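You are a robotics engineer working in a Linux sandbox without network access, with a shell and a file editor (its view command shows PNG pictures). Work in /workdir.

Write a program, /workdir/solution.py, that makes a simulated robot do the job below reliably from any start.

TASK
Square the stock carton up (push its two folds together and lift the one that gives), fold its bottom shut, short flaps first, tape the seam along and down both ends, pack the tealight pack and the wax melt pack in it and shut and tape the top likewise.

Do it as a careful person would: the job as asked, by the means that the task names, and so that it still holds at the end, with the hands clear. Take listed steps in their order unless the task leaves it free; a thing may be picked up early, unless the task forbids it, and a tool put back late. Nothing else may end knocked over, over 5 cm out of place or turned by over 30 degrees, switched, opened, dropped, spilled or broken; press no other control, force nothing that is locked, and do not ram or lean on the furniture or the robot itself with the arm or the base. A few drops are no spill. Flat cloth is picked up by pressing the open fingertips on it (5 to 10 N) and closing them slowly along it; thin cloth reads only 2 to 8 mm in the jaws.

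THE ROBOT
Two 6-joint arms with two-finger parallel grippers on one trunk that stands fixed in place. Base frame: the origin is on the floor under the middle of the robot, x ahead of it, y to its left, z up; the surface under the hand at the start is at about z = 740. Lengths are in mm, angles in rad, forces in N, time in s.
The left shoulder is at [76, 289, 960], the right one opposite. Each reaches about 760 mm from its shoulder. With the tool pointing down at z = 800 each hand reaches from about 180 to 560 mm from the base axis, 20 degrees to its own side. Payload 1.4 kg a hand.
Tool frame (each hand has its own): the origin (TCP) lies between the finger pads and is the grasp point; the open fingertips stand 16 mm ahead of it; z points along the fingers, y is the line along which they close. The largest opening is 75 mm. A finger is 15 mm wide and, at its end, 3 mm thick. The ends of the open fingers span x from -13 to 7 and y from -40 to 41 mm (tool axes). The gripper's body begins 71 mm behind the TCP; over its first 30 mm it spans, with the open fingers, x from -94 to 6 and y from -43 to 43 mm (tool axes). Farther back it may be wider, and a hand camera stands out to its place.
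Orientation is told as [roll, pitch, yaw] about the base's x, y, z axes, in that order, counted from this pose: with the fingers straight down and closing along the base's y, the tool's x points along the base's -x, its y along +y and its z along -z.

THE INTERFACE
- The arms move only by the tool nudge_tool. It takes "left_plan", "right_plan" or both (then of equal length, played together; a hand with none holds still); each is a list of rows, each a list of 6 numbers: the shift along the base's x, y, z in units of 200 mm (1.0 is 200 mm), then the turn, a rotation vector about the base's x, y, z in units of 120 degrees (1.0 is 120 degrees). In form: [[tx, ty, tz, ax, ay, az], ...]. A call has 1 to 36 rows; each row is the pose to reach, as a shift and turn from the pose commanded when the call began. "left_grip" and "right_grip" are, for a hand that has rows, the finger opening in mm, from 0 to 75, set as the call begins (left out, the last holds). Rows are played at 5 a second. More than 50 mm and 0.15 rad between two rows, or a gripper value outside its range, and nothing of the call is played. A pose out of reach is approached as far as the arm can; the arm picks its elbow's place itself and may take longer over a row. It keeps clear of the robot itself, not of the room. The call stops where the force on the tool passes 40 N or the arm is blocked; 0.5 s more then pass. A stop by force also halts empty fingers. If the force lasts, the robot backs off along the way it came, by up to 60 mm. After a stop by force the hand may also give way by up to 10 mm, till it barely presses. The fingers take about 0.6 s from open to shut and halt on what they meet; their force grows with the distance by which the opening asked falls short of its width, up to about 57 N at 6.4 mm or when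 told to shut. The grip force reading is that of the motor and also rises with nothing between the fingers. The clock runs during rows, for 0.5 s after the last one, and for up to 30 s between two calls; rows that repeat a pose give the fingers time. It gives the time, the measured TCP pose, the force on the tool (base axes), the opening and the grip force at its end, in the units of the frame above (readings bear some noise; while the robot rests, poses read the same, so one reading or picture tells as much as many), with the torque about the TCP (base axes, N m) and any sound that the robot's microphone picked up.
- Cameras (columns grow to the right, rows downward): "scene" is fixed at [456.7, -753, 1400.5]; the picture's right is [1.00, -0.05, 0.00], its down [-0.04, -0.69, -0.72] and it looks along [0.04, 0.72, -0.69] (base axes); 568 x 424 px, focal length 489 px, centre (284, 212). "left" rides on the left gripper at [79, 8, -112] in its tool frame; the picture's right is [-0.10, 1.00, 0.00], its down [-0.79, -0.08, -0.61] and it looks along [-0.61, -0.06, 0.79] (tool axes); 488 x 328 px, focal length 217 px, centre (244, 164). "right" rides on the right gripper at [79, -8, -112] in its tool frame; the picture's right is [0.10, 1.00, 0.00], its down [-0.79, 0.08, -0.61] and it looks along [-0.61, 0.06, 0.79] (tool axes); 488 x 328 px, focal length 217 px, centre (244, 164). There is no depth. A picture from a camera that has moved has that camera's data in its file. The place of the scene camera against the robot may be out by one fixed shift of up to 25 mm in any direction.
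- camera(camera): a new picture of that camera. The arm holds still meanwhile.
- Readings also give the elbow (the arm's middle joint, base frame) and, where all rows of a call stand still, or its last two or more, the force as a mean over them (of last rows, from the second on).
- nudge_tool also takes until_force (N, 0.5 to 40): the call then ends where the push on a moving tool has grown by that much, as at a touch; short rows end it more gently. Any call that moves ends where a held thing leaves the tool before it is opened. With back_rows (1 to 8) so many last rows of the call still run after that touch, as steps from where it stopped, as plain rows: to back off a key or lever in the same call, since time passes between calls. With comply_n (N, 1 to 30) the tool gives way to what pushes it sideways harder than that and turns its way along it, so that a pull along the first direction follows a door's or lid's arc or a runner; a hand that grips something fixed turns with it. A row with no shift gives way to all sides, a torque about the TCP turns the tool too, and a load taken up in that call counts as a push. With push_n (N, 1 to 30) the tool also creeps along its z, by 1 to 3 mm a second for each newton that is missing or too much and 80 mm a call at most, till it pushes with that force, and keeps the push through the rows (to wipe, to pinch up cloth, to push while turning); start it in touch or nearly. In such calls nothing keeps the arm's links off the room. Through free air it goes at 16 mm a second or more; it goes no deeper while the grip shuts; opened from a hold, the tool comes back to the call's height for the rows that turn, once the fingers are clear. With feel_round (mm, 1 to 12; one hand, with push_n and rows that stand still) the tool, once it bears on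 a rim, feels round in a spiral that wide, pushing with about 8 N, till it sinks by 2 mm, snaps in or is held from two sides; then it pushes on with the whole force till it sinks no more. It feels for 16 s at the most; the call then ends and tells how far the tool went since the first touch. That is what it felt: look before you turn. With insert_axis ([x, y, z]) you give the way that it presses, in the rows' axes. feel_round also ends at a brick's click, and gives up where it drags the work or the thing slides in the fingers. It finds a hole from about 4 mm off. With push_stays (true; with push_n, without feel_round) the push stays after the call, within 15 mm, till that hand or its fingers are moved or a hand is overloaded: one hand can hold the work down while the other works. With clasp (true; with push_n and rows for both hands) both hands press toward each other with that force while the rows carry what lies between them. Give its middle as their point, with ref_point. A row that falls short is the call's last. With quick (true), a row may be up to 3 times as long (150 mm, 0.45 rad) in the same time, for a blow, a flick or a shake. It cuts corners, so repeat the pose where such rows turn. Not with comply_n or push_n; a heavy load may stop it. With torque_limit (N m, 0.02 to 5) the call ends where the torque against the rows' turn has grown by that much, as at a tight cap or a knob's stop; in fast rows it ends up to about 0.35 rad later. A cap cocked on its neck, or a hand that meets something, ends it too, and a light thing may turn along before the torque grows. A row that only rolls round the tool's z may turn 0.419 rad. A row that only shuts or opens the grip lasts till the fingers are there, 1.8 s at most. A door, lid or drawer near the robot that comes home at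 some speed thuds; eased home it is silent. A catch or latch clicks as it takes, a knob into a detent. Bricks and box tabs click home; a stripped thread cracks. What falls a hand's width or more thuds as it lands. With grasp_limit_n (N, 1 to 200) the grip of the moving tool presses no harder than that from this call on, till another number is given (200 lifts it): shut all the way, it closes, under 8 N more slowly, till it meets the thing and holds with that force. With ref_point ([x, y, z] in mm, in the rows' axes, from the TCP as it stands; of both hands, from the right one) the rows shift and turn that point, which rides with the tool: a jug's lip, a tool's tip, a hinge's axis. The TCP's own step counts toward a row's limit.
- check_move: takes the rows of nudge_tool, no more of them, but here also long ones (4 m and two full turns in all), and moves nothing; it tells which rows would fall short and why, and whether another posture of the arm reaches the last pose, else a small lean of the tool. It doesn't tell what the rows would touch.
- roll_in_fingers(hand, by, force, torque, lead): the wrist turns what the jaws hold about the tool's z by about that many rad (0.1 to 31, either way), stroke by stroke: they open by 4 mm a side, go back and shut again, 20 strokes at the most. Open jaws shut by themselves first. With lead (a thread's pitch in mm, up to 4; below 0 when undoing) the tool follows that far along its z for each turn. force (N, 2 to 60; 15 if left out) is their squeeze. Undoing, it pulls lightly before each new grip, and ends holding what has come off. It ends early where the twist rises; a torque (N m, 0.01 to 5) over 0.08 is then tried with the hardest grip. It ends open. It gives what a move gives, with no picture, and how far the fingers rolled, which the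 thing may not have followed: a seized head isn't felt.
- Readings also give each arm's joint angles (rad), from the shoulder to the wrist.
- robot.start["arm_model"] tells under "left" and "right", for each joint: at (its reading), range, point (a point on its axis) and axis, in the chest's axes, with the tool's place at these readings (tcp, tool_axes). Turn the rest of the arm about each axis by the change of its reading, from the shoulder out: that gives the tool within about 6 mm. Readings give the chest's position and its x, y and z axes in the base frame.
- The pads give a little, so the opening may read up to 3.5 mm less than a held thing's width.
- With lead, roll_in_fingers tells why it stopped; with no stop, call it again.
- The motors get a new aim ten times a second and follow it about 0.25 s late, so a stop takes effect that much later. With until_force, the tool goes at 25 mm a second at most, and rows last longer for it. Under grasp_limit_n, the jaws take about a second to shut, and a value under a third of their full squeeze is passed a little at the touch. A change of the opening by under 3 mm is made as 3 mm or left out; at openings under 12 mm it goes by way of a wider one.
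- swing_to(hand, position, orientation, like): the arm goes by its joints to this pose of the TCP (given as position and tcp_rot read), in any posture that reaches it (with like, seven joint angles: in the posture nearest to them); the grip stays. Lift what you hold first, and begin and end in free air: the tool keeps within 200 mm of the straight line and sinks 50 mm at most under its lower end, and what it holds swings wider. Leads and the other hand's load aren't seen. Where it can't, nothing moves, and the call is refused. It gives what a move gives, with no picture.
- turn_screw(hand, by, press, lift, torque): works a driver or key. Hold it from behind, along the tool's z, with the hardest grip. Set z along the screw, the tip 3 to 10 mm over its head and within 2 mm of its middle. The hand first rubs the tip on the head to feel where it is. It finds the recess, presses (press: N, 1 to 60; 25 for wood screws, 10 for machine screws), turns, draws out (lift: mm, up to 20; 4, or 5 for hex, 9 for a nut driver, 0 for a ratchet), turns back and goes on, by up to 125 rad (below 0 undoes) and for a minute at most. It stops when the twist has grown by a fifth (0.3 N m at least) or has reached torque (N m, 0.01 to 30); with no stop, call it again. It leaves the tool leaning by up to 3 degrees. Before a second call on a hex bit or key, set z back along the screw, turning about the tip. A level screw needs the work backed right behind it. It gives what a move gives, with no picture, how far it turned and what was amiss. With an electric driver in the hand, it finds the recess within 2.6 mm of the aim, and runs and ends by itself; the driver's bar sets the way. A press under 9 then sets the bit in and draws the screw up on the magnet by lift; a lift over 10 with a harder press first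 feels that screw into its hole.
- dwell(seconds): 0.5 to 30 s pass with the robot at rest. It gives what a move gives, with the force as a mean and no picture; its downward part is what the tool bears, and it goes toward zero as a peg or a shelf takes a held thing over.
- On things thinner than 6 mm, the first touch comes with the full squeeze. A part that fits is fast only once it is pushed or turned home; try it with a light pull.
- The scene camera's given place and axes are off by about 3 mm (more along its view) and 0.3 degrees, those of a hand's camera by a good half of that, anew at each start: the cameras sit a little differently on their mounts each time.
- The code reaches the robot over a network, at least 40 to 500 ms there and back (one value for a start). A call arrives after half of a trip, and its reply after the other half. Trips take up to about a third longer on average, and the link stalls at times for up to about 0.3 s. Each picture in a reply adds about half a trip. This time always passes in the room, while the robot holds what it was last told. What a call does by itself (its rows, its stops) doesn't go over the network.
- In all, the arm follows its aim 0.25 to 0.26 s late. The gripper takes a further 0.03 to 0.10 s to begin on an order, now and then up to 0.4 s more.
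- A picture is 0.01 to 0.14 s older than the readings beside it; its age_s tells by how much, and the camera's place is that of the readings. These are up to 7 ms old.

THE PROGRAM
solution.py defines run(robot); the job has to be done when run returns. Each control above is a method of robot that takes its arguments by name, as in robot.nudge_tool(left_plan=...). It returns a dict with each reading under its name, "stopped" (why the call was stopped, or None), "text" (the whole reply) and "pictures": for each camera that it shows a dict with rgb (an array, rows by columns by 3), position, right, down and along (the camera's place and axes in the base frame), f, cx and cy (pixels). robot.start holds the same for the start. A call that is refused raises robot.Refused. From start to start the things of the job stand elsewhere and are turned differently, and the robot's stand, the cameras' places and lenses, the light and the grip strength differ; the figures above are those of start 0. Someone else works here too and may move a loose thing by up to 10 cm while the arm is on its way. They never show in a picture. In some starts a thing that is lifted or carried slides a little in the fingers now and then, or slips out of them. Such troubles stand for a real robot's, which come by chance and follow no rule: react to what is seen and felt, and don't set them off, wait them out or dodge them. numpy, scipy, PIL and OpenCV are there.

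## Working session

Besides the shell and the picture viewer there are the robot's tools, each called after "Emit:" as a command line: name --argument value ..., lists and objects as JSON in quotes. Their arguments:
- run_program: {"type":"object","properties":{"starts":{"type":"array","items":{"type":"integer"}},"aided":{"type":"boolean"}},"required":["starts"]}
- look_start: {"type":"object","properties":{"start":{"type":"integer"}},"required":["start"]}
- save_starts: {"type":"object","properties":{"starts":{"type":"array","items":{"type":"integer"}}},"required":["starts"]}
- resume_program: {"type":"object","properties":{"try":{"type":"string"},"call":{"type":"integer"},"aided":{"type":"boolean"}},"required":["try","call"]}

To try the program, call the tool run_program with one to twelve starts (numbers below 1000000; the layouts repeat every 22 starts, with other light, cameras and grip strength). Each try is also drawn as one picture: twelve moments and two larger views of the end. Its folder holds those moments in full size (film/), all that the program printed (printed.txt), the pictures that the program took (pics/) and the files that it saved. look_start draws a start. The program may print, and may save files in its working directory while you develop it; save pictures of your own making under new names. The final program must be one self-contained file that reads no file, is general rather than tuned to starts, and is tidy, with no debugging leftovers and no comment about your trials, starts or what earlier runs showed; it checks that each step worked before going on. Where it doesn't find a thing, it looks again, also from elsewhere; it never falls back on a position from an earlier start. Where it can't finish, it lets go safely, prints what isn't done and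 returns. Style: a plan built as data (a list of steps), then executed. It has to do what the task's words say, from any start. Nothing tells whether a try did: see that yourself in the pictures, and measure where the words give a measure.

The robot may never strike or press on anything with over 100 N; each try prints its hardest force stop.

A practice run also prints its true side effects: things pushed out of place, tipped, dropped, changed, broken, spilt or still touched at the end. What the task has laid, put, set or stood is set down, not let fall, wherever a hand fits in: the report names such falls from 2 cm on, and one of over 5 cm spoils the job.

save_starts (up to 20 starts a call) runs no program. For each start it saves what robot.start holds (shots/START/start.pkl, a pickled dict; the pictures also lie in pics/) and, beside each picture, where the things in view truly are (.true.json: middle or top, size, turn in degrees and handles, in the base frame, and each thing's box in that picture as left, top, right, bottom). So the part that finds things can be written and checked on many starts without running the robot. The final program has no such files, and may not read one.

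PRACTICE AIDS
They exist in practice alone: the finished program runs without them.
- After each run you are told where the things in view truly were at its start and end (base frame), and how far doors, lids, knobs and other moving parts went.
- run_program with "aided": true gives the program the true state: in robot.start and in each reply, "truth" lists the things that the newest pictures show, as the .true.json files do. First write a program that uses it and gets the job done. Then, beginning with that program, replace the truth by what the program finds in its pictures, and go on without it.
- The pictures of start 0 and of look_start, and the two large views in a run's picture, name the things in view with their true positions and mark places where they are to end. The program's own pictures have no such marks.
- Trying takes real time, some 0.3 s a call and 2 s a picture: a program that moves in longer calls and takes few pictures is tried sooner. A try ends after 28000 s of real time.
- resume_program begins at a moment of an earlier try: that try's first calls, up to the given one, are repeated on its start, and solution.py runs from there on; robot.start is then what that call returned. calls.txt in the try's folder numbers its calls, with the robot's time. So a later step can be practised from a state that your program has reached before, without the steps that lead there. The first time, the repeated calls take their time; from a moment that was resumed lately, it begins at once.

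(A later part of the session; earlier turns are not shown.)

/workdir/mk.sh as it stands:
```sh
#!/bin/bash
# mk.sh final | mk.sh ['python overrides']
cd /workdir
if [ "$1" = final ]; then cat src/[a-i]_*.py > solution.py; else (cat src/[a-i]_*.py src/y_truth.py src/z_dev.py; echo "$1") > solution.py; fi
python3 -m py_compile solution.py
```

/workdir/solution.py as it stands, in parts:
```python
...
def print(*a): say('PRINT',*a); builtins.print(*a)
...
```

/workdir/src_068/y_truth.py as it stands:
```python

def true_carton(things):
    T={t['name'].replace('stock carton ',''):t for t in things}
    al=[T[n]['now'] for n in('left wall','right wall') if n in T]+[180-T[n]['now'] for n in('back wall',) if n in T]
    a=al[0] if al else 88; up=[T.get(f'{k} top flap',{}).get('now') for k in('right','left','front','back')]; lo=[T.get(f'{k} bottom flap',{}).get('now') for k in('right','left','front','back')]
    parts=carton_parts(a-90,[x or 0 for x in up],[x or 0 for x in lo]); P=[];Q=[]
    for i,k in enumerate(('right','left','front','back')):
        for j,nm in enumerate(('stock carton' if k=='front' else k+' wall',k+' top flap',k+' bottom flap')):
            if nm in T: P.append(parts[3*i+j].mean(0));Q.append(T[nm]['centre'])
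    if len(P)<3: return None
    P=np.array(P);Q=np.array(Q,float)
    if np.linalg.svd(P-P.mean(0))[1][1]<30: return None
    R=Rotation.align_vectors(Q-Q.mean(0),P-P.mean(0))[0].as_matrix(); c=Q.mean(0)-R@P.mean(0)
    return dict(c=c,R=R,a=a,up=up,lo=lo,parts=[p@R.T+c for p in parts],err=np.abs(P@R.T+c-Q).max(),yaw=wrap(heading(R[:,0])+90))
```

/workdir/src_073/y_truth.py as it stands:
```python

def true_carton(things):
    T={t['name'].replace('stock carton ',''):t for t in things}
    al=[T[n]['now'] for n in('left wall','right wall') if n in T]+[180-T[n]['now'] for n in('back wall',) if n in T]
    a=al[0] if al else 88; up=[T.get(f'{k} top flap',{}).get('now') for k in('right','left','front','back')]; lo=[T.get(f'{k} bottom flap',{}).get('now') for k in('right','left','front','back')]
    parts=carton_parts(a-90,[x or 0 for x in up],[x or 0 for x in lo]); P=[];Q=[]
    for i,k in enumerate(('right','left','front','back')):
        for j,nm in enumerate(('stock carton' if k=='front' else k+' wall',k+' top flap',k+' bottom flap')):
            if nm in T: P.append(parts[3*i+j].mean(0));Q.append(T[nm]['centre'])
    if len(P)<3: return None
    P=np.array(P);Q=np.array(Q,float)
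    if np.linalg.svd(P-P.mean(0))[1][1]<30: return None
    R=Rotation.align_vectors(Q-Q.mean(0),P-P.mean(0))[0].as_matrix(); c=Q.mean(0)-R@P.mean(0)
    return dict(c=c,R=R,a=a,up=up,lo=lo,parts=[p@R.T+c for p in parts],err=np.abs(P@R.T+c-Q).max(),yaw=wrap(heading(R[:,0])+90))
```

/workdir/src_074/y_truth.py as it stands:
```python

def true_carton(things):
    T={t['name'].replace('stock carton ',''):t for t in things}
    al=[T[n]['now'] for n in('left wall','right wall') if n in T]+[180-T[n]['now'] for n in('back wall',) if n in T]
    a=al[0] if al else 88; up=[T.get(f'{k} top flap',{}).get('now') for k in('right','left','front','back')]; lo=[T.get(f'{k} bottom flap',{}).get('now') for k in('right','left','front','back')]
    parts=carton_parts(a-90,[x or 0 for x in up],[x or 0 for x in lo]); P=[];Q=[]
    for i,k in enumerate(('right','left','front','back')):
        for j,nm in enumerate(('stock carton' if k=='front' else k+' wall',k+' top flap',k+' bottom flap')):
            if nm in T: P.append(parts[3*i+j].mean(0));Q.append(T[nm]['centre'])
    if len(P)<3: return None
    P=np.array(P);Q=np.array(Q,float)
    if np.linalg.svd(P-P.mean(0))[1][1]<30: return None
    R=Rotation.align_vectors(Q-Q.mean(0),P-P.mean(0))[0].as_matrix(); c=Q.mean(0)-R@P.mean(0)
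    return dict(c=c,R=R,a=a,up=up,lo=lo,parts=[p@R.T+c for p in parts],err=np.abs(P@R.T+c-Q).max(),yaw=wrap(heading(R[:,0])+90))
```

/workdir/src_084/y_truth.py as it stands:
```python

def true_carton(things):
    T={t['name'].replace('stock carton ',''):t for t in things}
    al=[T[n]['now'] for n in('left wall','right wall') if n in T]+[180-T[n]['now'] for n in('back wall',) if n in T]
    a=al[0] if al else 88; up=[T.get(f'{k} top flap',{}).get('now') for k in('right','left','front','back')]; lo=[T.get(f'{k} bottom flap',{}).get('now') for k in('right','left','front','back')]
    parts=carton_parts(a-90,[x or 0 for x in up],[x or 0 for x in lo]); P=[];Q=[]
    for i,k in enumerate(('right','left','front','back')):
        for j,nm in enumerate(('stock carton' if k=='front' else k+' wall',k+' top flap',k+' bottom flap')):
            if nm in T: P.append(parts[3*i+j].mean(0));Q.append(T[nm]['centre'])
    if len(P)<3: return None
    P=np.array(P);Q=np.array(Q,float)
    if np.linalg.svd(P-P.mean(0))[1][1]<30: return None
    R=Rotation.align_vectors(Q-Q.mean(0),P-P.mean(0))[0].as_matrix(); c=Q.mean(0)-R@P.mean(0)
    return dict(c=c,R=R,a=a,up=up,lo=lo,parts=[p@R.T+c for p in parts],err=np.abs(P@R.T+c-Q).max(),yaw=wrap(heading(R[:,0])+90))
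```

```bash
cd /workdir && cat src/e_poses.py; sed -n 1,277p src/g_carton.py
```

```text
# ---------------------------------------------------------------- where the hands go

END_WALL = HALF_LONG + CARD_THICK
SIDE_WALL = HALF_WIDE + CARD_THICK
TOP_WALL = LONG_HINGE + CARD_THICK
FLAP_REACH = LONG_HINGE + FLAP


def raised(pose, height):
    return moved(pose, height * Z)


def resting(hand):
    return vec(330, 300 * SIDE[hand], 1010), leaning(hand, Y, 0, 20)


def lookout(hand, target, offset):
    """A pose from which to watch a target; the offset is that of the left hand."""
    return watching(hand, target, vec(*offset[:3]) * vec(1, SIDE[hand], 1), SIDE[hand] * offset[3])


def pressing(hand, point, force=0.0):
    """Shut fingertips on something that lies flat."""
    out = unit(level(point - BASE[hand]))
    pose = within_reach(hand, tip_at(point, tool(out * sin(22) - Z * cos(22), -out)), 0.15)
    return pushing(hand, pose, -force * Z)


def on_flap(carton, outward, angle, radius, gap):
    """A point off the outer face of the standing carton's upper flap on that side, and the face's normal."""
    is_long = abs(outward @ carton.away) > 0.5
    hinge = HALF_WIDE * outward + LONG_HINGE * Z if is_long else HALF_LONG * outward + SHORT_HINGE * Z
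    normal, run = cos(angle) * outward + sin(angle) * Z, cos(angle) * Z - sin(angle) * outward
    return carton.centre + hinge + radius * run + (CARD_THICK + gap) * normal, normal


def at_short_flap(hand, carton, angle, force=0.0, gap=0.0, opening=75, radius=None, inward=None):
    """The open hand's inner finger on the short flap of its side; the other finger stays outside the wall."""
    angles = (20, 45, 70, 90, 120, 160)
    radius = radius or np.interp(angle, angles, (66, 62, 53, 51, 53, 48))
    inward = inward or np.interp(angle, angles, (35, 28, 22, 20, 18, 10))
    point, normal = on_flap(carton, SIDE[hand] * carton.along, angle, radius, gap)
    pose = tip_at(point - 10 * carton.away, leaning(hand, carton.along, inward, 22), -SIDE[hand] * opening / 2)
    return pushing(hand, pose, -force * normal)


def at_long_flap(hand, carton, angle, radius, force=0.0, gap=0.0):
    """Shut fingertips on a long flap of the turned carton: the left hand's is the far one."""
    point, normal = on_flap(carton, SIDE[hand] * carton.away, angle, radius, gap)
    R = leaning(hand, carton.away, 40, 40 if hand == LEFT else 10)
    return pushing(hand, within_reach(hand, tip_at(point - 6 * carton.along, R)), -force * normal)


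def at_far_corner(carton, angle, back=0.0):
    """The right hand, from beyond the carton's end, on both faces of the far long flap."""
    hinge = carton.centre + HALF_WIDE * carton.away + LONG_HINGE * Z
    z = carton.along * sin(68) - Z * cos(68)
    p = hinge + CARD_THICK / 2 * carton.away - 88 * carton.along + 58 * Z - back * z
    return swung((p, tool(z, -Z)), hinge, rot(carton.along, -angle))


def clasping(hand, middle, yaw, force=0.0, gap=0.0, outward=22.0, lift=0.0):
    """Shut fingertips on the carton's end walls, to both sides of a point."""
    along = rot(Z, yaw) @ Y
    R = leaning(hand, along, 32, outward + (0.65 if hand == RIGHT else -0.5) * yaw) @ rot(Z, 0.4 * yaw * (hand == LEFT))
    pose = tip_at(middle + SIDE[hand] * (END_WALL + 2 + gap) * along, R)
    return pushing(hand, pose, lift * Z - SIDE[hand] * force * along)


def over_seam(carton, along, height, force=0.0, push=0.0):
    """The open left hand astride the seam, a finger on each long flap."""
    pose = tip_at(carton.top + along * carton.along + height * Z, tool(-Z - carton.along, carton.along))
    return pushing(LEFT, pose, push * carton.along - force * Z)


def beside_seam(carton, along, height, force=0.0, push=0.0, aside=58):
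    """The shut left hand on the far long flap, clear of the gun's way."""
    toward = -carton.along * cos(54) - carton.away * sin(54)
    R = tool(toward * sin(62) - Z * cos(62), -Z) @ rot(Z, -85)
    pose = tip_at(carton.top + along * carton.along + aside * carton.away + height * Z, R)
    return pushing(LEFT, pose, push * carton.along - force * (Z + 0.1 * carton.away))


def holding_pack(point, axis, lean):
    """The hand across a pack, its camera toward axis and its fingers leaning away from that."""
    return point, tool(-Z * cos(lean) - axis * sin(lean), axis)


def over_carton(carton):
    """The left hand above the open carton, with its camera looking in."""
    return within_reach(LEFT, holding_pack(carton.centre + 20 * carton.along + 190 * Z, carton.along, 10))


def reaching(point, toward):
    """The left hand low over the table, leaning as far out as it must to get to a point; or None."""
    return first_in_reach(LEFT, [holding_pack(point - short * toward, -toward, lean)
                                 for short in (0, 5, 10) for lean in (40, 46, 52)])


def raking(point, turn):
    """The left hand's shut fingers laid flat, facing left (turn 1) or right (-1) and, as far as they can, back; or None."""
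    out = unit(level(point - BASE[LEFT]))

    def rake(short, slant):
        ahead = rot(Z, turn * slant) @ out
        return tip_at(point - short * out, tool(ahead * sin(64) - Z * cos(64), turn * np.cross(Z, ahead)))

    return first_in_reach(LEFT, [rake(short, slant) for short in range(0, 40, 5) for slant in range(45, 14, -2)])


def pack_grasp(pack, height, shift=0.0):
    """The most upright grasp of a pack that the left arm reaches, as (point, axis, lean), or None."""
    for lean, ahead in [(0, 0), (10, 0), (20, 0), (30, 0), (30, 12), (38, 12)]:
        for axis in sorted((pack.axis, -pack.axis), key=lambda axis: axis @ (pack.centre - BASE[LEFT])):
            point = level(pack.centre + (ahead + shift) * axis) + height * Z
            pose = holding_pack(point, axis, lean)
            if room(LEFT, pose, raised(pose, 60)) > 0.1:
                return point, axis, lean
    return None


def holding_gun(gun, lean=0):
    """The hand on the gun's handle: leaning, to shift it, or upright with the camera over the roll, to tape."""
    p, R = gun
    return p + R @ GUN_GRIP, tool(sin(lean) * R[:, 0] - cos(lean) * R[:, 2], R[:, 0] * (-1 if lean else 1))


def bearing_gun(gun, lean=0, force=np.zeros(3)):
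    """The aim that holds the gun there and presses its roller on with a force."""
    p, R = gun
    return pushing(RIGHT, holding_gun(gun, lean), force, p + R @ ROLLER, GUN_WEIGHT, p + R @ GUN_MASS)


def gun_standing(roller, along, lean):
    """The gun on its roller, its handle up and leaning the way that it travels."""
    x, y = -cos(lean) * Z - sin(lean) * along, sin(lean) * Z - cos(lean) * along
    R = np.column_stack([x, y, np.cross(x, y)])
    return roller - R @ ROLLER, R


def gun_in_hand(pose, lean=0):
    grip = holding_gun((np.zeros(3), np.eye(3)), lean)
    R = pose[1] @ grip[1].T
    return pose[0] - R @ grip[0], R

    # ------------------------------------------------------------ squaring up and turning

    def slide_flat(self):
        """Slides the flat carton under two fingertips until it lies straight before the robot."""
        for _ in range(6):
            self.see_carton()
            centre, yaw, goal = level(self.carton.centre) + TABLE * Z, wrap(self.carton.yaw), FLAT_PLACE.copy()
            if abs(yaw) < 5 and norm(centre - goal) < 22:
                return
            turn = -np.clip(yaw, -50, 50)
            if abs(yaw) > 50:
                goal[0] = min(goal[0], self.edge + 245)
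            lead = np.clip(0.4 * (goal - centre)[1], 0, 60) * (abs(yaw) < 45) * self.carton.along

            def tip(hand, share, height, force=0.0):
                offset = rot(Z, turn * share) @ (lead + rot(Z, -turn / 2) @ (100 * SIDE[hand] * Y))
                return pressing(hand, centre + (goal - centre) * share + offset + height * Z, force)

            self.arms.travel(each(tip, 0, 80), grip=0)
            self.confirm_carton()
            self.arms.go(each(lambda hand: [tip(hand, 0, 25), tip(hand, 0, 9, 7)]), step=15, hold=1)
            self.arms.go(each(lambda hand: [tip(hand, share, 9, 7) for share in np.linspace(0.2, 1.05, 5)]), step=15, hold=1)
            self.arms.go(each(lambda hand: [tip(hand, 1, 25), tip(hand, 1, 130)]))
            self.carton = self.carton.changed(place=goal, yaw=yaw + turn)
        raise Trouble("the carton doesn't slide into place")

    def square_up(self):
        """Pushes the two folds together, lifts the right one, and bends it past square so that it stays."""
        if self.carton.skew > 70:
            self.slide_flat()
        arms, carton = self.arms, self.carton
        right, away, start = -carton.along, carton.away, 90 - carton.skew
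        fixed = level(carton.centre) - (HALF_LONG + HALF_WIDE * sin(carton.skew)) * right + TABLE * Z
        stop = tool(1.1 * right + 0.1 * away - Z, -away)

        def fold(angle):
            return fixed + (222 + 160 * cos(angle)) * right + 160 * sin(angle) * Z

        def lifter(point, angle):
            overhang = np.interp(angle, (0, 45, 90, 135), (0, 0.32, 0.32, 0))
            return tip_at(point, tool(overhang * right + 0.4 * away - Z, -away))

        def squeezing(stages):
            lines = [(angle, force * unit(fold(angle) - fixed)) for angle, force in stages]
            return {LEFT: [pushing(LEFT, tip_at(fixed, stop), level(push) - 2 * Z) for _, push in lines],
                    RIGHT: [pushing(RIGHT, lifter(fold(angle) - 4 * Z, angle), -push) for angle, push in lines]}

        first = start * (start > 20)
        arms.travel({LEFT: tip_at(fixed - 25 * right + 100 * Z, stop), RIGHT: lifter(fold(first) + 20 * right + 100 * Z, 0)},
                    grip=0)
        self.confirm_carton()
        arms.go({LEFT: tip_at(fixed - 15 * right - 2 * Z, stop), RIGHT: lifter(fold(first) + 18 * right - 2 * Z, 0)}, step=15)
        if not first:
            for stages in ([(0, 5), (0, 12)], [(6, 18), (12, 27)]):
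                arms.go(squeezing(stages), step=10, hold=1)
        stages = [(25, 16), (40, 11), (60, 8), (80, 7), (100, 7), (115, 8), (128, 9), (138, 10)]
        arms.go(squeezing([(angle, force) for angle, force in stages if angle > first]), step=10, hold=5)
        paths = squeezing([(120, 4), (100, 0)])
        paths[LEFT][1:] = [tip_at(fixed - out * right + up * Z, stop) for out, up in ((30, 10), (70, 40), (70, 120))]
        paths[RIGHT] += [lifter(fold(80) + 25 * right + 5 * Z, 0), lifter(fold(80) + 70 * right - 40 * away + 40 * Z, 0)]
        arms.go(paths, step=15)
        self.see_carton(*[carton.changed(place=fixed + (HALF_LONG + HALF_WIDE * sin(skew)) * right, skew=skew)
                          for skew in (2, 45, FLAT)])
        require(abs(self.carton.skew) < 18, "the carton is not square")

    def stand_up(self, x, y):
        """Pinches both short flaps of the lying carton and rolls it till it stands with them on top."""
        arms, carton = self.arms, self.carton
        if carton.standing:
            return
        foot, margin = (TOP_WALL, 70) if carton.lower == SHUT else (FLAP_REACH, 98)
        goal = vec(max(x, self.edge + margin), y, 0)
        start = level(carton.centre) + max(5, min(570, self.edge + 325) - carton.centre[0]) * carton.away

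        def pinch(hand, roll, dip, reach, height=0.0, lift=0.0, centre=start):
            turn = rot(Z, -carton.yaw * roll / 90) @ rot(carton.along, roll)
            middle = centre + (goal - centre) * roll / 90 + (TABLE + SIDE_WALL * cos(roll) + foot * sin(roll) + height) * Z
            p = middle + turn @ (SIDE[hand] * (HALF_LONG + CARD_THICK / 2) * carton.along - reach * carton.away - 5 * Z)
            return pushing(hand, (p, turn @ tool(carton.away * cos(dip) - Z * sin(dip), -Z)), lift * Z)

        def shut(*hands):
            arms.grip(hands, 0)
            require(all(arms.opening(hand) > 1 for hand in hands), "a flap is not in the fingers")

        here, lift = level(carton.centre), 1.0
        arms.travel(each(pinch, 0, 50, 165, 130, centre=here), grip=50)
        self.confirm_carton()
        arms.travel(each(pinch, 0, 30, 156, 15, centre=here))
        arms.go(each(lambda hand: [pinch(hand, 0, 26, 132, centre=here), pinch(hand, 0, 17, 124)]), step=10, hold=1)
        shut(*HANDS)
        arms.go(each(lambda hand: [pinch(hand, roll, 17, 126, 8, lift) for roll in (0, 10, 20, 30, 45)]), step=15, hold=1)
        for hand in HANDS:
            arms.grip([hand], 16)
            arms.go({hand: [pinch(hand, 45, -5, 122, 5), pinch(hand, 45, -28, 106, 4)]}, turn=0.08, hold=1)
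            shut(hand)
        arms.go(each(lambda hand: [pinch(hand, roll, -28, 106, 12, lift) for roll in (50, 60, 70, 80, 90)]), step=15, hold=1)
        arms.go(each(pinch, 90, -28, 106, -2), step=8, hold=1)
        arms.grip(HANDS, 40)
        arms.go(each(lambda hand: [pinch(hand, 90, -28, 150), pinch(hand, 90, -35, 180)]))
        self.see_carton(carton.changed(place=goal, yaw=0, standing=True), carton)
        require(self.carton.standing, "the carton doesn't stand")

    def clasp(self, middle, yaw):
        """Sets a fingertip on each end wall, to both sides of a point."""
        self.arms.travel(each(clasping, middle + 110 * Z, yaw, gap=50, outward=28), grip=0)
        self.confirm_carton()
        self.arms.go(each(lambda hand: [clasping(hand, middle, yaw, gap=gap) for gap in (22, 5)]))
        self.arms.go(each(clasping, middle, yaw, CLASP), step=10)

    def turn_to(self, x, y, yaw, leeway=1):
        """Slides and turns the standing carton between two fingertips."""
        for _ in range(3):
            carton = self.carton
            goal = vec(max(x, self.edge + 92), y, carton.centre[2])
            if abs(carton.yaw - yaw) < 6 * leeway and norm(carton.centre - goal) < 25 * leeway:
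                return

            def tips(hand, share, force=0.0, gap=0.0):
                middle = carton.centre + (goal - carton.centre) * share + 10 * Z
                return clasping(hand, middle, carton.yaw + (yaw - carton.yaw) * share, force, gap)

            self.clasp(carton.centre + 10 * Z, carton.yaw)
            self.arms.go(each(lambda hand: [tips(hand, share, CLASP) for share in np.linspace(0.125, 1.03, 8)]),
                         step=12, turn=0.07, hold=1)
            self.arms.go(each(lambda hand: [tips(hand, 1), tips(hand, 1, gap=22)]), step=12)
            self.arms.go(each(clasping, goal + 110 * Z - 40 * rot(Z, yaw) @ X, yaw, gap=50, outward=32))
            self.see_carton(carton.changed(place=goal, yaw=yaw))
        require(abs(self.carton.yaw - yaw) < 10, "the carton doesn't turn")

    def lay_down(self):
        """Rolls the carton away over its far edge, clasped near its taped end, till its open end faces the robot."""
        carton = self.carton
        if not carton.standing:
            return
        hold = vec(-SIDE_WALL - 58, 0, FLAP_REACH + 10)
        first, last = level(carton.centre) + SIDE_WALL * carton.away, vec(530 - FLAP_REACH, -60, 0)

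        def tips(hand, roll, force=CLASP, gap=0.0, height=0.0):
            yaw = carton.yaw * (1 - roll / 90)
            pivot = first + (last - first) * roll / 90 + (TABLE + height + np.interp(roll, (0, 35, 90), (0, 5, -2))) * Z
            middle = pivot + rot(Z, yaw) @ rot(Y, roll) @ hold
            return clasping(hand, middle, yaw, force, gap, 22 + roll / 7, 0.5 * (force > 0))

        self.clasp(first + TABLE * Z + rot(Z, carton.yaw) @ hold, carton.yaw)
        self.arms.go(each(lambda hand: [tips(hand, roll) for roll in range(10, 91, 10)]), step=10, hold=2)
        self.arms.go(each(lambda hand: [tips(hand, 90, 0), tips(hand, 90, 0, 25), tips(hand, 90, 0, 50, 80)]), step=15)
        self.see_carton(carton.changed(last + FLAP_REACH * X, 0, flaps=OPEN, standing=False, lower=SHUT), carton)
        require(not self.carton.standing, "the carton doesn't lie down")

    # ------------------------------------------------------------ flaps

    def bend_short_flaps(self, hands, angles):
        """Pinches the upright short flaps and bends them about their creases."""
        carton = self.carton

        def pinch(hand, angle, above=0.0):
            hinge = carton.centre + SIDE[hand] * HALF_LONG * carton.along + SHORT_HINGE * Z
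            p = hinge + SIDE[hand] * CARD_THICK / 2 * carton.along + (68 + above) * Z
            R = leaning(hand, carton.along, 0, 35 if angles[0] > 0 else 25)
            return swung((p, R), hinge, rot(carton.away, SIDE[hand] * angle))

        self.arms.go({hand: pinch(hand, 0) for hand in hands}, step=15, hold=1)
        self.arms.grip(hands, 0)
        require(all(self.arms.opening(hand) > 1 for hand in hands), "a flap is not in the fingers")
        self.arms.go({hand: [pinch(hand, angle) for angle in angles] for hand in hands}, may_slip=True)
        self.arms.grip(hands, 40)
        self.arms.go({hand: pinch(hand, angles[-1] * 0.7, 42) for hand in hands})

    def above_short_flap(self, hand):
        point = self.carton.centre + SIDE[hand] * HALF_LONG * self.carton.along + (FLAP_REACH + 45) * Z
        return point, leaning(hand, self.carton.along, 0, 32)

    def push_short_flaps(self, hands, start, most=5.5, radius=None, backed=False):
        """Pushes short flaps in from this angle on; if backed, the right hand pushes as hard against the left one."""
        stages = [(angle, min(most * self.effort, 1 + (angle - start) / 4.5))
                  for angle in (*np.linspace(start, 55, 5), 70, 85, 100, 115)]
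        paths = {hand: [at_short_flap(hand, self.carton, *stage, radius=radius) for stage in stages] for hand in hands}
        if backed:
            paths[RIGHT] = [pushing(RIGHT, self.arms.aim[RIGHT], force * max(cos(angle), 0) * self.carton.along)
                            for angle, force in stages]
        self.arms.go(paths, step=12, hold=1)

    def crease(self, hand, gap=20):
        """Squeezes a short flap toward its wall, far enough for it to spring back to about level."""
        for angle, force, opening in [(130, 3, 55), (150, 2, 35), (185 - gap, 1, gap)]:
            self.arms.go({hand: at_short_flap(hand, self.carton, angle, force, opening=opening)},
                         step=8, hold=2, grip=opening, grasp_limit_n=22)
        require(self.arms.pose(hand)[0][2] < at_short_flap(hand, self.carton, 95)[0][2], "a short flap doesn't go down")

    def leave_short_flap(self, hand):
        carton = self.carton
        self.arms.go({hand: at_short_flap(hand, carton, 122)}, step=10, grip=75, grasp_limit_n=200)
        self.arms.go({hand: [at_short_flap(hand, carton, 90), at_short_flap(hand, carton, 60, gap=15),
                             at_short_flap(hand, carton, 0, gap=20, radius=100)]})

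    def fold_bottom_short_flaps(self):
        """The open tube shears at a touch, so the first flap is bent in by a pinch, and then wedges it."""
        self.turn_to(*FOLDING_PLACE, 0, leeway=2)
        arms, carton = self.arms, self.carton

        def backstop(gap):
            point = on_flap(carton, carton.along, 0, -20, gap)[0]
            return tip_at(point, leaning(LEFT, carton.along, 50, 25))

        arms.travel({LEFT: at_short_flap(LEFT, carton, 0, gap=50, opening=0, radius=105, inward=25),
                     RIGHT: self.above_short_flap(RIGHT)}, grip={LEFT: 0, RIGHT: 45})
        self.confirm_carton()
        arms.go({LEFT: [backstop(40), backstop(6)]})
        if carton.flaps[1] < 20:
            self.bend_short_flaps([RIGHT], (15, 30, 44))
        arms.go({RIGHT: at_short_flap(RIGHT, carton, 10, gap=20, radius=110)})
        arms.go({RIGHT: at_short_flap(RIGHT, carton, 15, gap=15)}, grip=75, hold=1)
        self.push_short_flaps([RIGHT], 18)
        self.crease(RIGHT)
        arms.go({LEFT: [backstop(40), at_short_flap(LEFT, carton, 0, gap=20)]}, grip=75)
        self.push_short_flaps([LEFT], 0, backed=True)
        self.crease(LEFT)
        self.leave_short_flap(RIGHT)
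        arms.wait(6)
        self.leave_short_flap(LEFT)
        self.see_carton(carton.changed(flaps=(90, 90, *carton.flaps[2:])))
        require(min(self.carton.flaps[:2]) > 70, "the short flaps are not folded in")

    def fold_top_short_flaps(self):
        """The packs keep the left flap from being creased, so it is held down till the far flap lies over it."""
        arms, carton = self.arms, self.carton
        arms.travel(each(at_short_flap, carton, -15, gap=25, radius=115), grip=75)
        self.confirm_carton()
        arms.go(each(at_short_flap, carton, -15, gap=20, radius=51))
        self.push_short_flaps(HANDS, -10, most=6.0, radius=51)
        holding = moved(at_short_flap(LEFT, carton, 102, 4), -18 * carton.away)
        arms.go({LEFT: holding}, step=10)
        self.crease(RIGHT, gap=23)
        arms.wait(20)
        self.leave_short_flap(RIGHT)
        arms.travel({RIGHT: raised(at_far_corner(carton, 10, 70), 25)}, grip=55)
        arms.go({RIGHT: [at_far_corner(carton, 0, 55), at_far_corner(carton, 0)]}, step=15, hold=1)
        arms.grip([RIGHT], 0)
        require(arms.opening(RIGHT) > 1, "the far flap is not in the fingers")
        arms.go({RIGHT: [at_far_corner(carton, angle) for angle in (15, 30, 45, 56, 66, 38)]}, step=10, turn=0.08, may_slip=True)
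        arms.grip([RIGHT], 30)
        arms.go({RIGHT: at_far_corner(carton, 32, 70), LEFT: raised(holding, 105)}, step=20)
        self.see_carton(carton.changed(flaps=(88, 90, 0, 32)))
        require(min(self.carton.flaps[:2]) > 70 and self.carton.flaps[3] > 18, "the flaps don't stay folded in")

    def fold_long_flaps(self, *place):
        """One after the other, while the other hand backs the carton, as high up as it can so that it doesn't tip."""
        self.turn_to(*place)
        arms, carton = self.arms, self.carton
        near, far = carton.flaps[2:]
        arms.travel(each(at_long_flap, carton, 0, 100, gap=50), grip=0)
        self.confirm_carton()
        for hand, other, rest, height in ((RIGHT, LEFT, near, 14 if far < 12 else -10), (LEFT, RIGHT, far, -12)):
            def backing(force=0.0, gap=0.0):
                return at_long_flap(other, carton, 0, height, force, gap)

            stages = [(rest, 1)] + [(angle, self.effort * min(force, (angle - rest) / 2.6))
                                    for angle, force in LONG_FOLD if angle > rest]
            arms.go({hand: at_long_flap(hand, carton, rest, 66, gap=18), other: backing(gap=18)})
            arms.go({hand: [at_long_flap(hand, carton, angle, np.interp(angle, (45, 90), (66, 52)), force)
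                            for angle, force in stages],
                     other: [backing(force * cos(angle)) for angle, force in stages]}, step=12, hold=4)
            arms.go({hand: [at_long_flap(hand, carton, 70, 50, gap=10), at_long_flap(hand, carton, 35, 70, gap=35),
                            at_long_flap(hand, carton, 0, 60, gap=30)], other: backing(gap=30)})
        arms.go(each(at_long_flap, carton, 0, 100, gap=60))
        self.see_carton(carton.changed(flaps=(90, 90, 48, 48)))
        require(min(self.carton.flaps[2:]) > FOLDED, "the long flaps are not folded in")

    # ------------------------------------------------------------ packing

    def spread_short_flaps(self):
        self.arms.travel(each(self.above_short_flap), grip=45)
        self.confirm_carton()
        self.bend_short_flaps(HANDS, (-12, -24, -35, -18))
        self.see_carton(self.carton.changed(flaps=(-12, -12, 0, 0)))
```

```bash
cd /workdir && ./mk.sh final && cp -r src src_085 && cp solution.py final_085.py && wc -l solution.py && python3 - <<'E'
import ast,re,collections
s=open('/workdir/solution.py').read(); t=ast.parse(s)
names=[n.name for n in ast.walk(t) if isinstance(n,(ast.FunctionDef,ast.ClassDef))]+[x.id for n in t.body if isinstance(n,ast.Assign) for tg in n.targets for x in ast.walk(tg) if isinstance(x,ast.Name)]
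c=collections.Counter(re.findall(r'\w+',s)); print([n for n in names if c[n]<2]); print(max(map(len,s.split('\n'))))
E
python3 -m pyflakes solution.py 2>&1 | head
```

```text
1684 solution.py
[]
129
python3.13: No module named pyflakes
```

Emit:
run_program --starts '[232,233,234,235,236,237,238,239,240,241,242,243]'

```text
start 232: the program ran to its end; ended at 854 s after 428 calls; force stops 0; side effects: none; picture: runs/085_start232/film.png
truly, at the start (base frame, mm): stock carton middle [501.0, 32.0, 742.0], turned -92.0 degrees; tealight pack middle [516.0, 253.0, 760.0], turned 102.0 degrees; stock carton inside top [456.0, 34.0, 823.0], turned -92.0 degrees; wax melt pack middle [708.0, 231.0, 758.0], turned -140.0 degrees; stock carton back bottom flap middle [403.0, -124.0, 751.0], turned to 0.0 degrees (shut 90.0, open 0.0); stock carton front bottom flap middle [409.0, 36.0, 742.0], turned to 0.0 degrees (shut 90.0, open 0.0); stock carton left bottom flap middle [415.0, 66.0, 748.0], turned to 0.0 degrees (shut 90.0, open 0.0); stock carton back wall middle [494.0, -128.0, 751.0], turned to 178.0 degrees (shut 90.0, open 0.0); stock carton left wall middle [502.0, 62.0, 748.0], turned to 2.0 degrees (shut 90.0, open 0.0); stock carton back top flap middle [586.0, -131.0, 751.0], turned to 0.0 degrees (shut 90.0, open 0.0); stock carton front top flap middle [592.0, 28.0, 742.0], turned to 0.0 degrees (shut 90.0, open 0.0); stock carton left top flap middle [589.0, 59.0, 748.0], turned to 0.0 degrees (shut 90.0, open 0.0)
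truly, at the end (base frame, mm): stock carton middle [562.0, -32.0, 792.0], turned -86.0 degrees; stock carton right top flap middle [484.0, -111.0, 837.0], turned to 93.7 degrees (shut 90.0, open 0.0); stock carton right wall middle [488.0, -152.0, 792.0], turned to 87.6 degrees (shut 90.0, open 0.0); stock carton back top flap middle [440.0, -46.0, 843.0], turned to 90.2 degrees (shut 90.0, open 0.0); stock carton back wall middle [399.0, -48.0, 792.0], turned to 92.4 degrees (shut 90.0, open 0.0); stock carton left wall middle [473.0, 72.0, 792.0], turned to 87.6 degrees (shut 90.0, open 0.0); stock carton left top flap middle [477.0, 31.0, 839.0], turned to 90.0 degrees (shut 90.0, open 0.0); stock carton front top flap middle [521.0, -34.0, 843.0], turned to 90.3 degrees (shut 90.0, open 0.0); blue tape gun middle [606.0, -447.0, 769.0], turned 8.0 degrees
truly, parts that move: stock carton back bottom flap turns from 90 (shut) to 0 (open) degrees: 0 at the start, 0 to 90.6 on the way, 90 at the end; stock carton front bottom flap turns from 90 (shut) to 0 (open) degrees: 0 at the start, -1.5 to 90.4 on the way, 90 at the end; stock carton left bottom flap turns from 90 (shut) to 0 (open) degrees: 0 at the start, -5.2 to 156.7 on the way, 89.7 at the end; stock carton back wall turns from 90 (shut) to 0 (open) degrees: 178 at the start, 45 to 178 on the way, 92.4 at the end; stock carton left wall turns from 90 (shut) to 0 (open) degrees: 2 at the start, 2 to 135 on the way, 87.6 at the end; stock carton back top flap turns from 90 (shut) to 0 (open) degrees: 0 at the start, -1.5 to 90.3 on the way, 90.2 at the end; stock carton front top flap turns from 90 (shut) to 0 (open) degrees: 0 at the start, -0.5 to 90.3 on the way, 90.3 at the end; stock carton left top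 flap turns from 90 (shut) to 0 (open) degrees: 0 at the start, -18.4 to 115.7 on the way, 90 at the end

start 233: the program ran to its end; ended at 924 s after 438 calls; force stops 0; side effects: none; picture: runs/085_start233/film.png
truly, at the start (base frame, mm): tealight pack middle [496.0, 52.0, 760.0], turned -30.0 degrees; stock carton inside top [482.0, -128.0, 823.0], turned -123.0 degrees; wax melt pack middle [493.0, 261.0, 758.0], turned -14.0 degrees; stock carton back bottom flap middle [356.0, -238.0, 751.0], turned to 0.0 degrees (shut 90.0, open 0.0); stock carton back wall middle [433.0, -287.0, 751.0], turned to 178.0 degrees (shut 90.0, open 0.0); stock carton front bottom flap middle [442.0, -103.0, 742.0], turned to 0.0 degrees (shut 90.0, open 0.0); stock carton left bottom flap middle [462.0, -80.0, 748.0], turned to 0.0 degrees (shut 90.0, open 0.0); stock carton left wall middle [536.0, -127.0, 748.0], turned to 2.0 degrees (shut 90.0, open 0.0); stock carton back top flap middle [510.0, -336.0, 751.0], turned to 0.0 degrees (shut 90.0, open 0.0); stock carton front top flap middle [596.0, -201.0, 742.0], turned to 0.0 degrees (shut 90.0, open 0.0); stock carton left top flap middle [609.0, -174.0, 748.0], turned to 0.0 degrees (shut 90.0, open 0.0); blue tape gun middle [502.0, -541.0, 769.0], turned 10.0 degrees
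truly, at the end (base frame, mm): stock carton middle [550.0, -30.0, 792.0], turned -85.0 degrees; stock carton right top flap middle [473.0, -111.0, 835.0], turned to 95.2 degrees (shut 90.0, open 0.0); stock carton right wall middle [477.0, -151.0, 792.0], turned to 87.8 degrees (shut 90.0, open 0.0); stock carton back top flap middle [428.0, -46.0, 843.0], turned to 90.2 degrees (shut 90.0, open 0.0); stock carton back wall middle [387.0, -49.0, 792.0], turned to 92.2 degrees (shut 90.0, open 0.0); stock carton left wall middle [459.0, 72.0, 792.0], turned to 87.8 degrees (shut 90.0, open 0.0); stock carton left top flap middle [464.0, 32.0, 839.0], turned to 90.0 degrees (shut 90.0, open 0.0); stock carton front top flap middle [509.0, -33.0, 843.0], turned to 90.3 degrees (shut 90.0, open 0.0); blue tape gun middle [500.0, -544.0, 769.0], turned 10.0 degrees
truly, parts that move: stock carton back bottom flap turns from 90 (shut) to 0 (open) degrees: 0 at the start, 0 to 90.7 on the way, 90 at the end; stock carton back wall turns from 90 (shut) to 0 (open) degrees: 178 at the start, 45 to 178 on the way, 92.2 at the end; stock carton front bottom flap turns from 90 (shut) to 0 (open) degrees: 0 at the start, -1.5 to 90.5 on the way, 90 at the end; stock carton left bottom flap turns from 90 (shut) to 0 (open) degrees: 0 at the start, -4.5 to 158.1 on the way, 89.7 at the end; stock carton left wall turns from 90 (shut) to 0 (open) degrees: 2 at the start, 2 to 135 on the way, 87.8 at the end; stock carton back top flap turns from 90 (shut) to 0 (open) degrees: 0 at the start, -1.5 to 90.3 on the way, 90.2 at the end; stock carton front top flap turns from 90 (shut) to 0 (open) degrees: 0 at the start, -0.1 to 90.3 on the way, 90.3 at the end; stock carton left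 top flap turns from 90 (shut) to 0 (open) degrees: 0 at the start, -18.5 to 116.8 on the way, 90 at the end
Could not set the packs aside: something is in the fingers' way

start 234: the program ran to its end; ended at 913 s after 446 calls; force stops 0; side effects: none; picture: runs/085_start234/film.png
truly, at the start (base frame, mm): stock carton middle [525.0, -159.0, 742.0], turned -107.0 degrees; tealight pack middle [582.0, 51.0, 760.0], turned 149.0 degrees; stock carton inside top [483.0, -146.0, 823.0], turned -107.0 degrees; wax melt pack middle [739.0, 185.0, 758.0], turned 57.0 degrees; stock carton back bottom flap middle [391.0, -285.0, 751.0], turned to 0.0 degrees (shut 90.0, open 0.0); stock carton front bottom flap middle [438.0, -132.0, 742.0], turned to 0.0 degrees (shut 90.0, open 0.0); stock carton left bottom flap middle [451.0, -104.0, 748.0], turned to 0.0 degrees (shut 90.0, open 0.0); stock carton back wall middle [478.0, -312.0, 751.0], turned to 178.0 degrees (shut 90.0, open 0.0); stock carton left wall middle [534.0, -130.0, 748.0], turned to 2.0 degrees (shut 90.0, open 0.0); stock carton back top flap middle [565.0, -339.0, 751.0], turned to 0.0 degrees (shut 90.0, open 0.0); stock carton front top flap middle [613.0, -186.0, 742.0], turned to 0.0 degrees (shut 90.0, open 0.0); stock carton left top flap middle [618.0, -156.0, 748.0], turned to 0.0 degrees (shut 90.0, open 0.0)
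truly, at the end (base frame, mm): stock carton middle [565.0, -30.0, 792.0], turned -89.0 degrees; stock carton right top flap middle [483.0, -106.0, 837.0], turned to 93.3 degrees (shut 90.0, open 0.0); stock carton right wall middle [486.0, -147.0, 792.0], turned to 87.6 degrees (shut 90.0, open 0.0); stock carton back top flap middle [442.0, -39.0, 843.0], turned to 90.2 degrees (shut 90.0, open 0.0); stock carton left wall middle [480.0, 77.0, 792.0], turned to 87.6 degrees (shut 90.0, open 0.0); stock carton back wall middle [402.0, -40.0, 792.0], turned to 92.4 degrees (shut 90.0, open 0.0); stock carton left top flap middle [483.0, 36.0, 839.0], turned to 90.0 degrees (shut 90.0, open 0.0); stock carton front top flap middle [524.0, -31.0, 843.0], turned to 90.3 degrees (shut 90.0, open 0.0); blue tape gun middle [553.0, -543.0, 769.0], turned 10.0 degrees
truly, parts that move: stock carton back bottom flap turns from 90 (shut) to 0 (open) degrees: 0 at the start, -0.4 to 90.5 on the way, 90 at the end; stock carton front bottom flap turns from 90 (shut) to 0 (open) degrees: 0 at the start, -1.5 to 90.5 on the way, 90 at the end; stock carton left bottom flap turns from 90 (shut) to 0 (open) degrees: 0 at the start, -0.7 to 160.9 on the way, 89.7 at the end; stock carton back wall turns from 90 (shut) to 0 (open) degrees: 178 at the start, 45 to 178 on the way, 92.4 at the end; stock carton left wall turns from 90 (shut) to 0 (open) degrees: 2 at the start, 2 to 135 on the way, 87.6 at the end; stock carton back top flap turns from 90 (shut) to 0 (open) degrees: 0 at the start, -1.4 to 90.3 on the way, 90.2 at the end; stock carton front top flap turns from 90 (shut) to 0 (open) degrees: 0 at the start, 0 to 90.3 on the way, 90.3 at the end; stock carton left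 top flap turns from 90 (shut) to 0 (open) degrees: 0 at the start, -18 to 112.9 on the way, 90 at the end

start 235: the program ran to its end; ended at 887 s after 422 calls; force stops 0; side effects: none; picture: runs/085_start235/film.png
truly, at the start (base frame, mm): stock carton middle [354.0, -166.0, 742.0], turned -85.0 degrees; tealight pack middle [408.0, 130.0, 760.0], turned -120.0 degrees; stock carton inside top [310.0, -171.0, 823.0], turned -85.0 degrees; wax melt pack middle [608.0, 167.0, 758.0], turned -15.0 degrees; stock carton left wall middle [352.0, -136.0, 748.0], turned to 2.0 degrees (shut 90.0, open 0.0); stock carton left bottom flap middle [264.0, -145.0, 748.0], turned to 0.0 degrees (shut 90.0, open 0.0); stock carton front bottom flap middle [263.0, -175.0, 742.0], turned to 0.0 degrees (shut 90.0, open 0.0); stock carton left top flap middle [439.0, -128.0, 748.0], turned to 0.0 degrees (shut 90.0, open 0.0); stock carton front top flap middle [445.0, -158.0, 742.0], turned to 0.0 degrees (shut 90.0, open 0.0); stock carton back wall middle [369.0, -326.0, 751.0], turned to 178.0 degrees (shut 90.0, open 0.0); stock carton back bottom flap middle [278.0, -334.0, 751.0], turned to 0.0 degrees (shut 90.0, open 0.0); stock carton back top flap middle [460.0, -317.0, 751.0], turned to 0.0 degrees (shut 90.0, open 0.0)
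truly, at the end (base frame, mm): stock carton middle [548.0, -37.0, 792.0], turned -92.0 degrees; stock carton right top flap middle [462.0, -109.0, 836.0], turned to 94.5 degrees (shut 90.0, open 0.0); stock carton right wall middle [462.0, -149.0, 792.0], turned to 87.6 degrees (shut 90.0, open 0.0); stock carton back top flap middle [425.0, -39.0, 843.0], turned to 90.2 degrees (shut 90.0, open 0.0); stock carton left wall middle [470.0, 74.0, 792.0], turned to 87.6 degrees (shut 90.0, open 0.0); stock carton left top flap middle [470.0, 34.0, 839.0], turned to 90.0 degrees (shut 90.0, open 0.0); stock carton back wall middle [384.0, -38.0, 792.0], turned to 92.4 degrees (shut 90.0, open 0.0); stock carton front top flap middle [507.0, -36.0, 843.0], turned to 90.3 degrees (shut 90.0, open 0.0); blue tape gun middle [453.0, -592.0, 769.0], turned 10.0 degrees
truly, parts that move: stock carton left wall turns from 90 (shut) to 0 (open) degrees: 2 at the start, 2 to 135 on the way, 87.6 at the end; stock carton left bottom flap turns from 90 (shut) to 0 (open) degrees: 0 at the start, 0 to 159.2 on the way, 89.7 at the end; stock carton front bottom flap turns from 90 (shut) to 0 (open) degrees: 0 at the start, -1.5 to 90.5 on the way, 90 at the end; stock carton left top flap turns from 90 (shut) to 0 (open) degrees: 0 at the start, -17.8 to 113.2 on the way, 90 at the end; stock carton front top flap turns from 90 (shut) to 0 (open) degrees: 0 at the start, -0.3 to 90.3 on the way, 90.3 at the end; stock carton back wall turns from 90 (shut) to 0 (open) degrees: 178 at the start, 45 to 178 on the way, 92.4 at the end; stock carton back bottom flap turns from 90 (shut) to 0 (open) degrees: 0 at the start, 0 to 90.6 on the way, 90 at the end; stock carton back top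 flap turns from 90 (shut) to 0 (open) degrees: 0 at the start, -1.5 to 90.3 on the way, 90.2 at the end

start 236: the program ran to its end; ended at 438 s after 238 calls; force stops 0; side effects: none; picture: runs/085_start236/film.png
truly, at the start (base frame, mm): tealight pack middle [560.0, 274.0, 760.0], turned -148.0 degrees; stock carton inside top [394.0, -54.0, 823.0], turned -77.0 degrees; wax melt pack middle [542.0, 145.0, 758.0], turned 109.0 degrees; blue tape gun middle [502.0, -491.0, 769.0], turned 10.0 degrees; stock carton back bottom flap middle [384.0, -221.0, 751.0], turned to 0.0 degrees (shut 90.0, open 0.0); stock carton right wall middle [479.0, -230.0, 745.0], turned to 2.0 degrees (shut 90.0, open 0.0); stock carton back wall middle [473.0, -201.0, 751.0], turned to 178.0 degrees (shut 90.0, open 0.0); stock carton right top flap middle [565.0, -211.0, 745.0], turned to -0.0 degrees (shut 90.0, open 0.0)
truly, at the end (base frame, mm): stock carton middle [364.0, -164.0, 905.0], turned -34.0 degrees; tealight pack middle [386.0, 417.0, 760.0], turned -179.0 degrees; wax melt pack middle [389.0, 329.0, 758.0], turned -179.0 degrees; stock carton front top flap middle [313.0, -239.0, 905.0], turned to 0.2 degrees (shut 90.0, open 0.0); stock carton right top flap middle [410.0, -301.0, 824.0], turned to 0.1 degrees (shut 90.0, open 0.0); stock carton right wall middle [459.0, -229.0, 823.0], turned to 87.6 degrees (shut 90.0, open 0.0); stock carton left top flap middle [226.0, -175.0, 823.0], turned to 0.8 degrees (shut 90.0, open 0.0); stock carton front bottom flap middle [416.0, -89.0, 905.0], turned to -0.1 degrees (shut 90.0, open 0.0); stock carton right bottom flap middle [450.0, -172.0, 822.0], turned to 96.9 degrees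 (shut 90.0, open 0.0); stock carton back top flap middle [318.0, -243.0, 743.0], turned to 1.2 degrees (shut 90.0, open 0.0); stock carton left wall middle [275.0, -102.0, 823.0], turned to 87.6 degrees (shut 90.0, open 0.0); stock carton left bottom flap middle [331.0, -91.0, 825.0], turned to 97.7 degrees (shut 90.0, open 0.0); stock carton back wall middle [370.0, -168.0, 742.0], turned to 92.4 degrees (shut 90.0, open 0.0); stock carton back bottom flap middle [422.0, -92.0, 743.0], turned to 1.1 degrees (shut 90.0, open 0.0); blue tape gun middle [501.0, -495.0, 769.0], turned 9.0 degrees
truly, parts that move: stock carton back bottom flap turns from 90 (shut) to 0 (open) degrees: 0 at the start, -1.5 to 1.1 on the way, 1.1 at the end; stock carton right wall turns from 90 (shut) to 0 (open) degrees: 2 at the start, 2 to 135 on the way, 87.6 at the end; stock carton back wall turns from 90 (shut) to 0 (open) degrees: 178 at the start, 45 to 178 on the way, 92.4 at the end; stock carton right top flap turns from 90 (shut) to 0 (open) degrees: -0 at the start, -0.3 to 0.1 on the way, 0.1 at the end; stock carton left wall turns from 90 (shut) to 0 (open) degrees: 2 at the start, 2 to 135 on the way, 87.6 at the end; stock carton left top flap turns from 90 (shut) to 0 (open) degrees: 0 at the start, 0 to 2.1 on the way, 0.8 at the end; stock carton left bottom flap turns from 90 (shut) to 0 (open) degrees: 0 at the start, -0.8 to 163.9 on the way, 97.7 at the end; stock carton front top flap turns from 90 (shut) to 0 (open) degrees: 0 at the start, -8.6 to 2.1 on the way, 0.2 at the end
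Could not fold the bottom's short flaps: a short flap doesn't go down
Could not fold the bottom's short flaps: a short flap doesn't go down
Could not fold the bottom's long flaps: the carton is not to be seen as it should be
Could not fold the bottom's long flaps: the carton has been moved
Could not fold the bottom's long flaps: the carton has been moved
Could not fold the bottom's long flaps: the carton has been moved
Not done: fold the bottom's long flaps; tape the bottom; lay the carton on its side; stand it on its bottom; spread the top's short flaps; pack the tealight pack; pack the wax melt pack; fold the top's short flaps; fold the top's long flaps; tape the top; put the tape gun back

start 237: the program ran to its end; ended at 823 s after 420 calls; force stops 0; side effects: none; picture: runs/085_start237/film.png
truly, at the start (base frame, mm): stock carton middle [454.0, -121.0, 742.0], turned -117.0 degrees; tealight pack middle [345.0, 75.0, 760.0], turned -157.0 degrees; stock carton inside top [415.0, -101.0, 823.0], turned -117.0 degrees; wax melt pack middle [528.0, 133.0, 758.0], turned 154.0 degrees; stock carton back bottom flap middle [300.0, -222.0, 751.0], turned to 0.0 degrees (shut 90.0, open 0.0); stock carton front bottom flap middle [373.0, -80.0, 742.0], turned to 0.0 degrees (shut 90.0, open 0.0); stock carton left bottom flap middle [390.0, -55.0, 748.0], turned to 0.0 degrees (shut 90.0, open 0.0); stock carton right bottom flap middle [290.0, -250.0, 745.0], turned to -0.0 degrees (shut 90.0, open 0.0); stock carton back wall middle [381.0, -264.0, 751.0], turned to 178.0 degrees (shut 90.0, open 0.0); stock carton left wall middle [468.0, -95.0, 748.0], turned to 2.0 degrees (shut 90.0, open 0.0); stock carton right wall middle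 [367.0, -290.0, 745.0], turned to 2.0 degrees (shut 90.0, open 0.0); stock carton back top flap middle [462.0, -305.0, 751.0], turned to 0.0 degrees (shut 90.0, open 0.0); stock carton front top flap middle [535.0, -163.0, 742.0], turned to 0.0 degrees (shut 90.0, open 0.0); stock carton left top flap middle [546.0, -134.0, 748.0], turned to 0.0 degrees (shut 90.0, open 0.0); stock carton right top flap middle [445.0, -330.0, 745.0], turned to -0.0 degrees (shut 90.0, open 0.0)
truly, at the end (base frame, mm): stock carton middle [549.0, -34.0, 792.0], turned -90.0 degrees; stock carton right top flap middle [465.0, -108.0, 836.0], turned to 94.6 degrees (shut 90.0, open 0.0); stock carton right wall middle [466.0, -149.0, 792.0], turned to 87.6 degrees (shut 90.0, open 0.0); stock carton back top flap middle [426.0, -40.0, 843.0], turned to 90.2 degrees (shut 90.0, open 0.0); stock carton left wall middle [467.0, 75.0, 792.0], turned to 87.6 degrees (shut 90.0, open 0.0); stock carton left top flap middle [469.0, 34.0, 839.0], turned to 90.0 degrees (shut 90.0, open 0.0); stock carton back wall middle [385.0, -40.0, 792.0], turned to 92.4 degrees (shut 90.0, open 0.0); stock carton front top flap middle [508.0, -34.0, 843.0], turned to 90.3 degrees (shut 90.0, open 0.0); blue tape gun middle [441.0, -586.0, 769.0], turned 10.0 degrees
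truly, parts that move: stock carton back bottom flap turns from 90 (shut) to 0 (open) degrees: 0 at the start, 0 to 90.6 on the way, 90 at the end; stock carton front bottom flap turns from 90 (shut) to 0 (open) degrees: 0 at the start, -1.5 to 90.5 on the way, 90 at the end; stock carton left bottom flap turns from 90 (shut) to 0 (open) degrees: 0 at the start, -0.8 to 160.8 on the way, 89.7 at the end; stock carton right bottom flap turns from 90 (shut) to 0 (open) degrees: -0 at the start, -2 to 161.8 on the way, 89.7 at the end; stock carton back wall turns from 90 (shut) to 0 (open) degrees: 178 at the start, 45 to 178 on the way, 92.4 at the end; stock carton left wall turns from 90 (shut) to 0 (open) degrees: 2 at the start, 2 to 135 on the way, 87.6 at the end; stock carton right wall turns from 90 (shut) to 0 (open) degrees: 2 at the start, 2 to 135 on the way, 87.6 at the end; stock carton back top flap turns from 90 (shut) to 0 (open) degrees: 0 at the start, -1.6 to 90.4 on the way, 90.2 at the end

start 238: the program ran to its end; ended at 855 s after 447 calls; force stops 0; side effects: none; picture: runs/085_start238/film.png
truly, at the start (base frame, mm): stock carton middle [408.0, -108.0, 742.0], turned 16.0 degrees; tealight pack middle [451.0, 261.0, 760.0], turned -166.0 degrees; stock carton inside top [421.0, -151.0, 823.0], turned 16.0 degrees; wax melt pack middle [483.0, 146.0, 758.0], turned 62.0 degrees; stock carton left bottom flap middle [404.0, -200.0, 748.0], turned to 0.0 degrees (shut 90.0, open 0.0); stock carton left wall middle [379.0, -117.0, 748.0], turned to 2.0 degrees (shut 90.0, open 0.0); stock carton front bottom flap middle [434.0, -196.0, 742.0], turned to 0.0 degrees (shut 90.0, open 0.0); stock carton left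 top flap middle [354.0, -33.0, 748.0], turned to 0.0 degrees (shut 90.0, open 0.0); stock carton front top flap middle [382.0, -20.0, 742.0], turned to 0.0 degrees (shut 90.0, open 0.0); stock carton back bottom flap middle [587.0, -151.0, 751.0], turned to 0.0 degrees (shut 90.0, open 0.0); stock carton back wall middle [561.0, -63.0, 751.0], turned to 178.0 degrees (shut 90.0, open 0.0); stock carton back top flap middle [536.0, 25.0, 751.0], turned to 0.0 degrees (shut 90.0, open 0.0); stock carton right top flap middle [566.0, 29.0, 745.0], turned to -0.0 degrees (shut 90.0, open 0.0); blue tape gun middle [452.0, -491.0, 769.0], turned 10.0 degrees
truly, at the end (base frame, mm): stock carton middle [552.0, -32.0, 792.0], turned -90.0 degrees; stock carton right top flap middle [469.0, -107.0, 839.0], turned to 90.0 degrees (shut 90.0, open 0.0); stock carton right wall middle [471.0, -147.0, 792.0], turned to 87.6 degrees (shut 90.0, open 0.0); stock carton back top flap middle [430.0, -39.0, 843.0], turned to 90.2 degrees (shut 90.0, open 0.0); blue tape gun middle [451.0, -494.0, 769.0], turned 10.0 degrees; stock carton left wall middle [470.0, 76.0, 792.0], turned to 87.6 degrees (shut 90.0, open 0.0); stock carton left top flap middle [472.0, 36.0, 839.0], turned to 90.0 degrees (shut 90.0, open 0.0); stock carton back wall middle [389.0, -39.0, 792.0], turned to 92.4 degrees (shut 90.0, open 0.0); stock carton front top flap middle [512.0, -32.0, 843.0], turned to 90.3 degrees (shut 90.0, open 0.0)
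truly, parts that move: stock carton left bottom flap turns from 90 (shut) to 0 (open) degrees: 0 at the start, -2.9 to 159.9 on the way, 89.7 at the end; stock carton left wall turns from 90 (shut) to 0 (open) degrees: 2 at the start, 2 to 135 on the way, 87.6 at the end; stock carton front bottom flap turns from 90 (shut) to 0 (open) degrees: 0 at the start, -1.5 to 90.5 on the way, 90 at the end; stock carton left top flap turns from 90 (shut) to 0 (open) degrees: 0 at the start, -17.8 to 119.1 on the way, 90 at the end; stock carton front top flap turns from 90 (shut) to 0 (open) degrees: 0 at the start, -0.1 to 90.3 on the way, 90.3 at the end; stock carton back bottom flap turns from 90 (shut) to 0 (open) degrees: 0 at the start, -0.2 to 90.5 on the way, 90 at the end; stock carton back wall turns from 90 (shut) to 0 (open) degrees: 178 at the start, 45 to 178 on the way, 92.4 at the end; stock carton back top flap turns from 90 (shut) to 0 (open) degrees: 0 at the start, -2.6 to 90.3 on the way, 90.2 at the end

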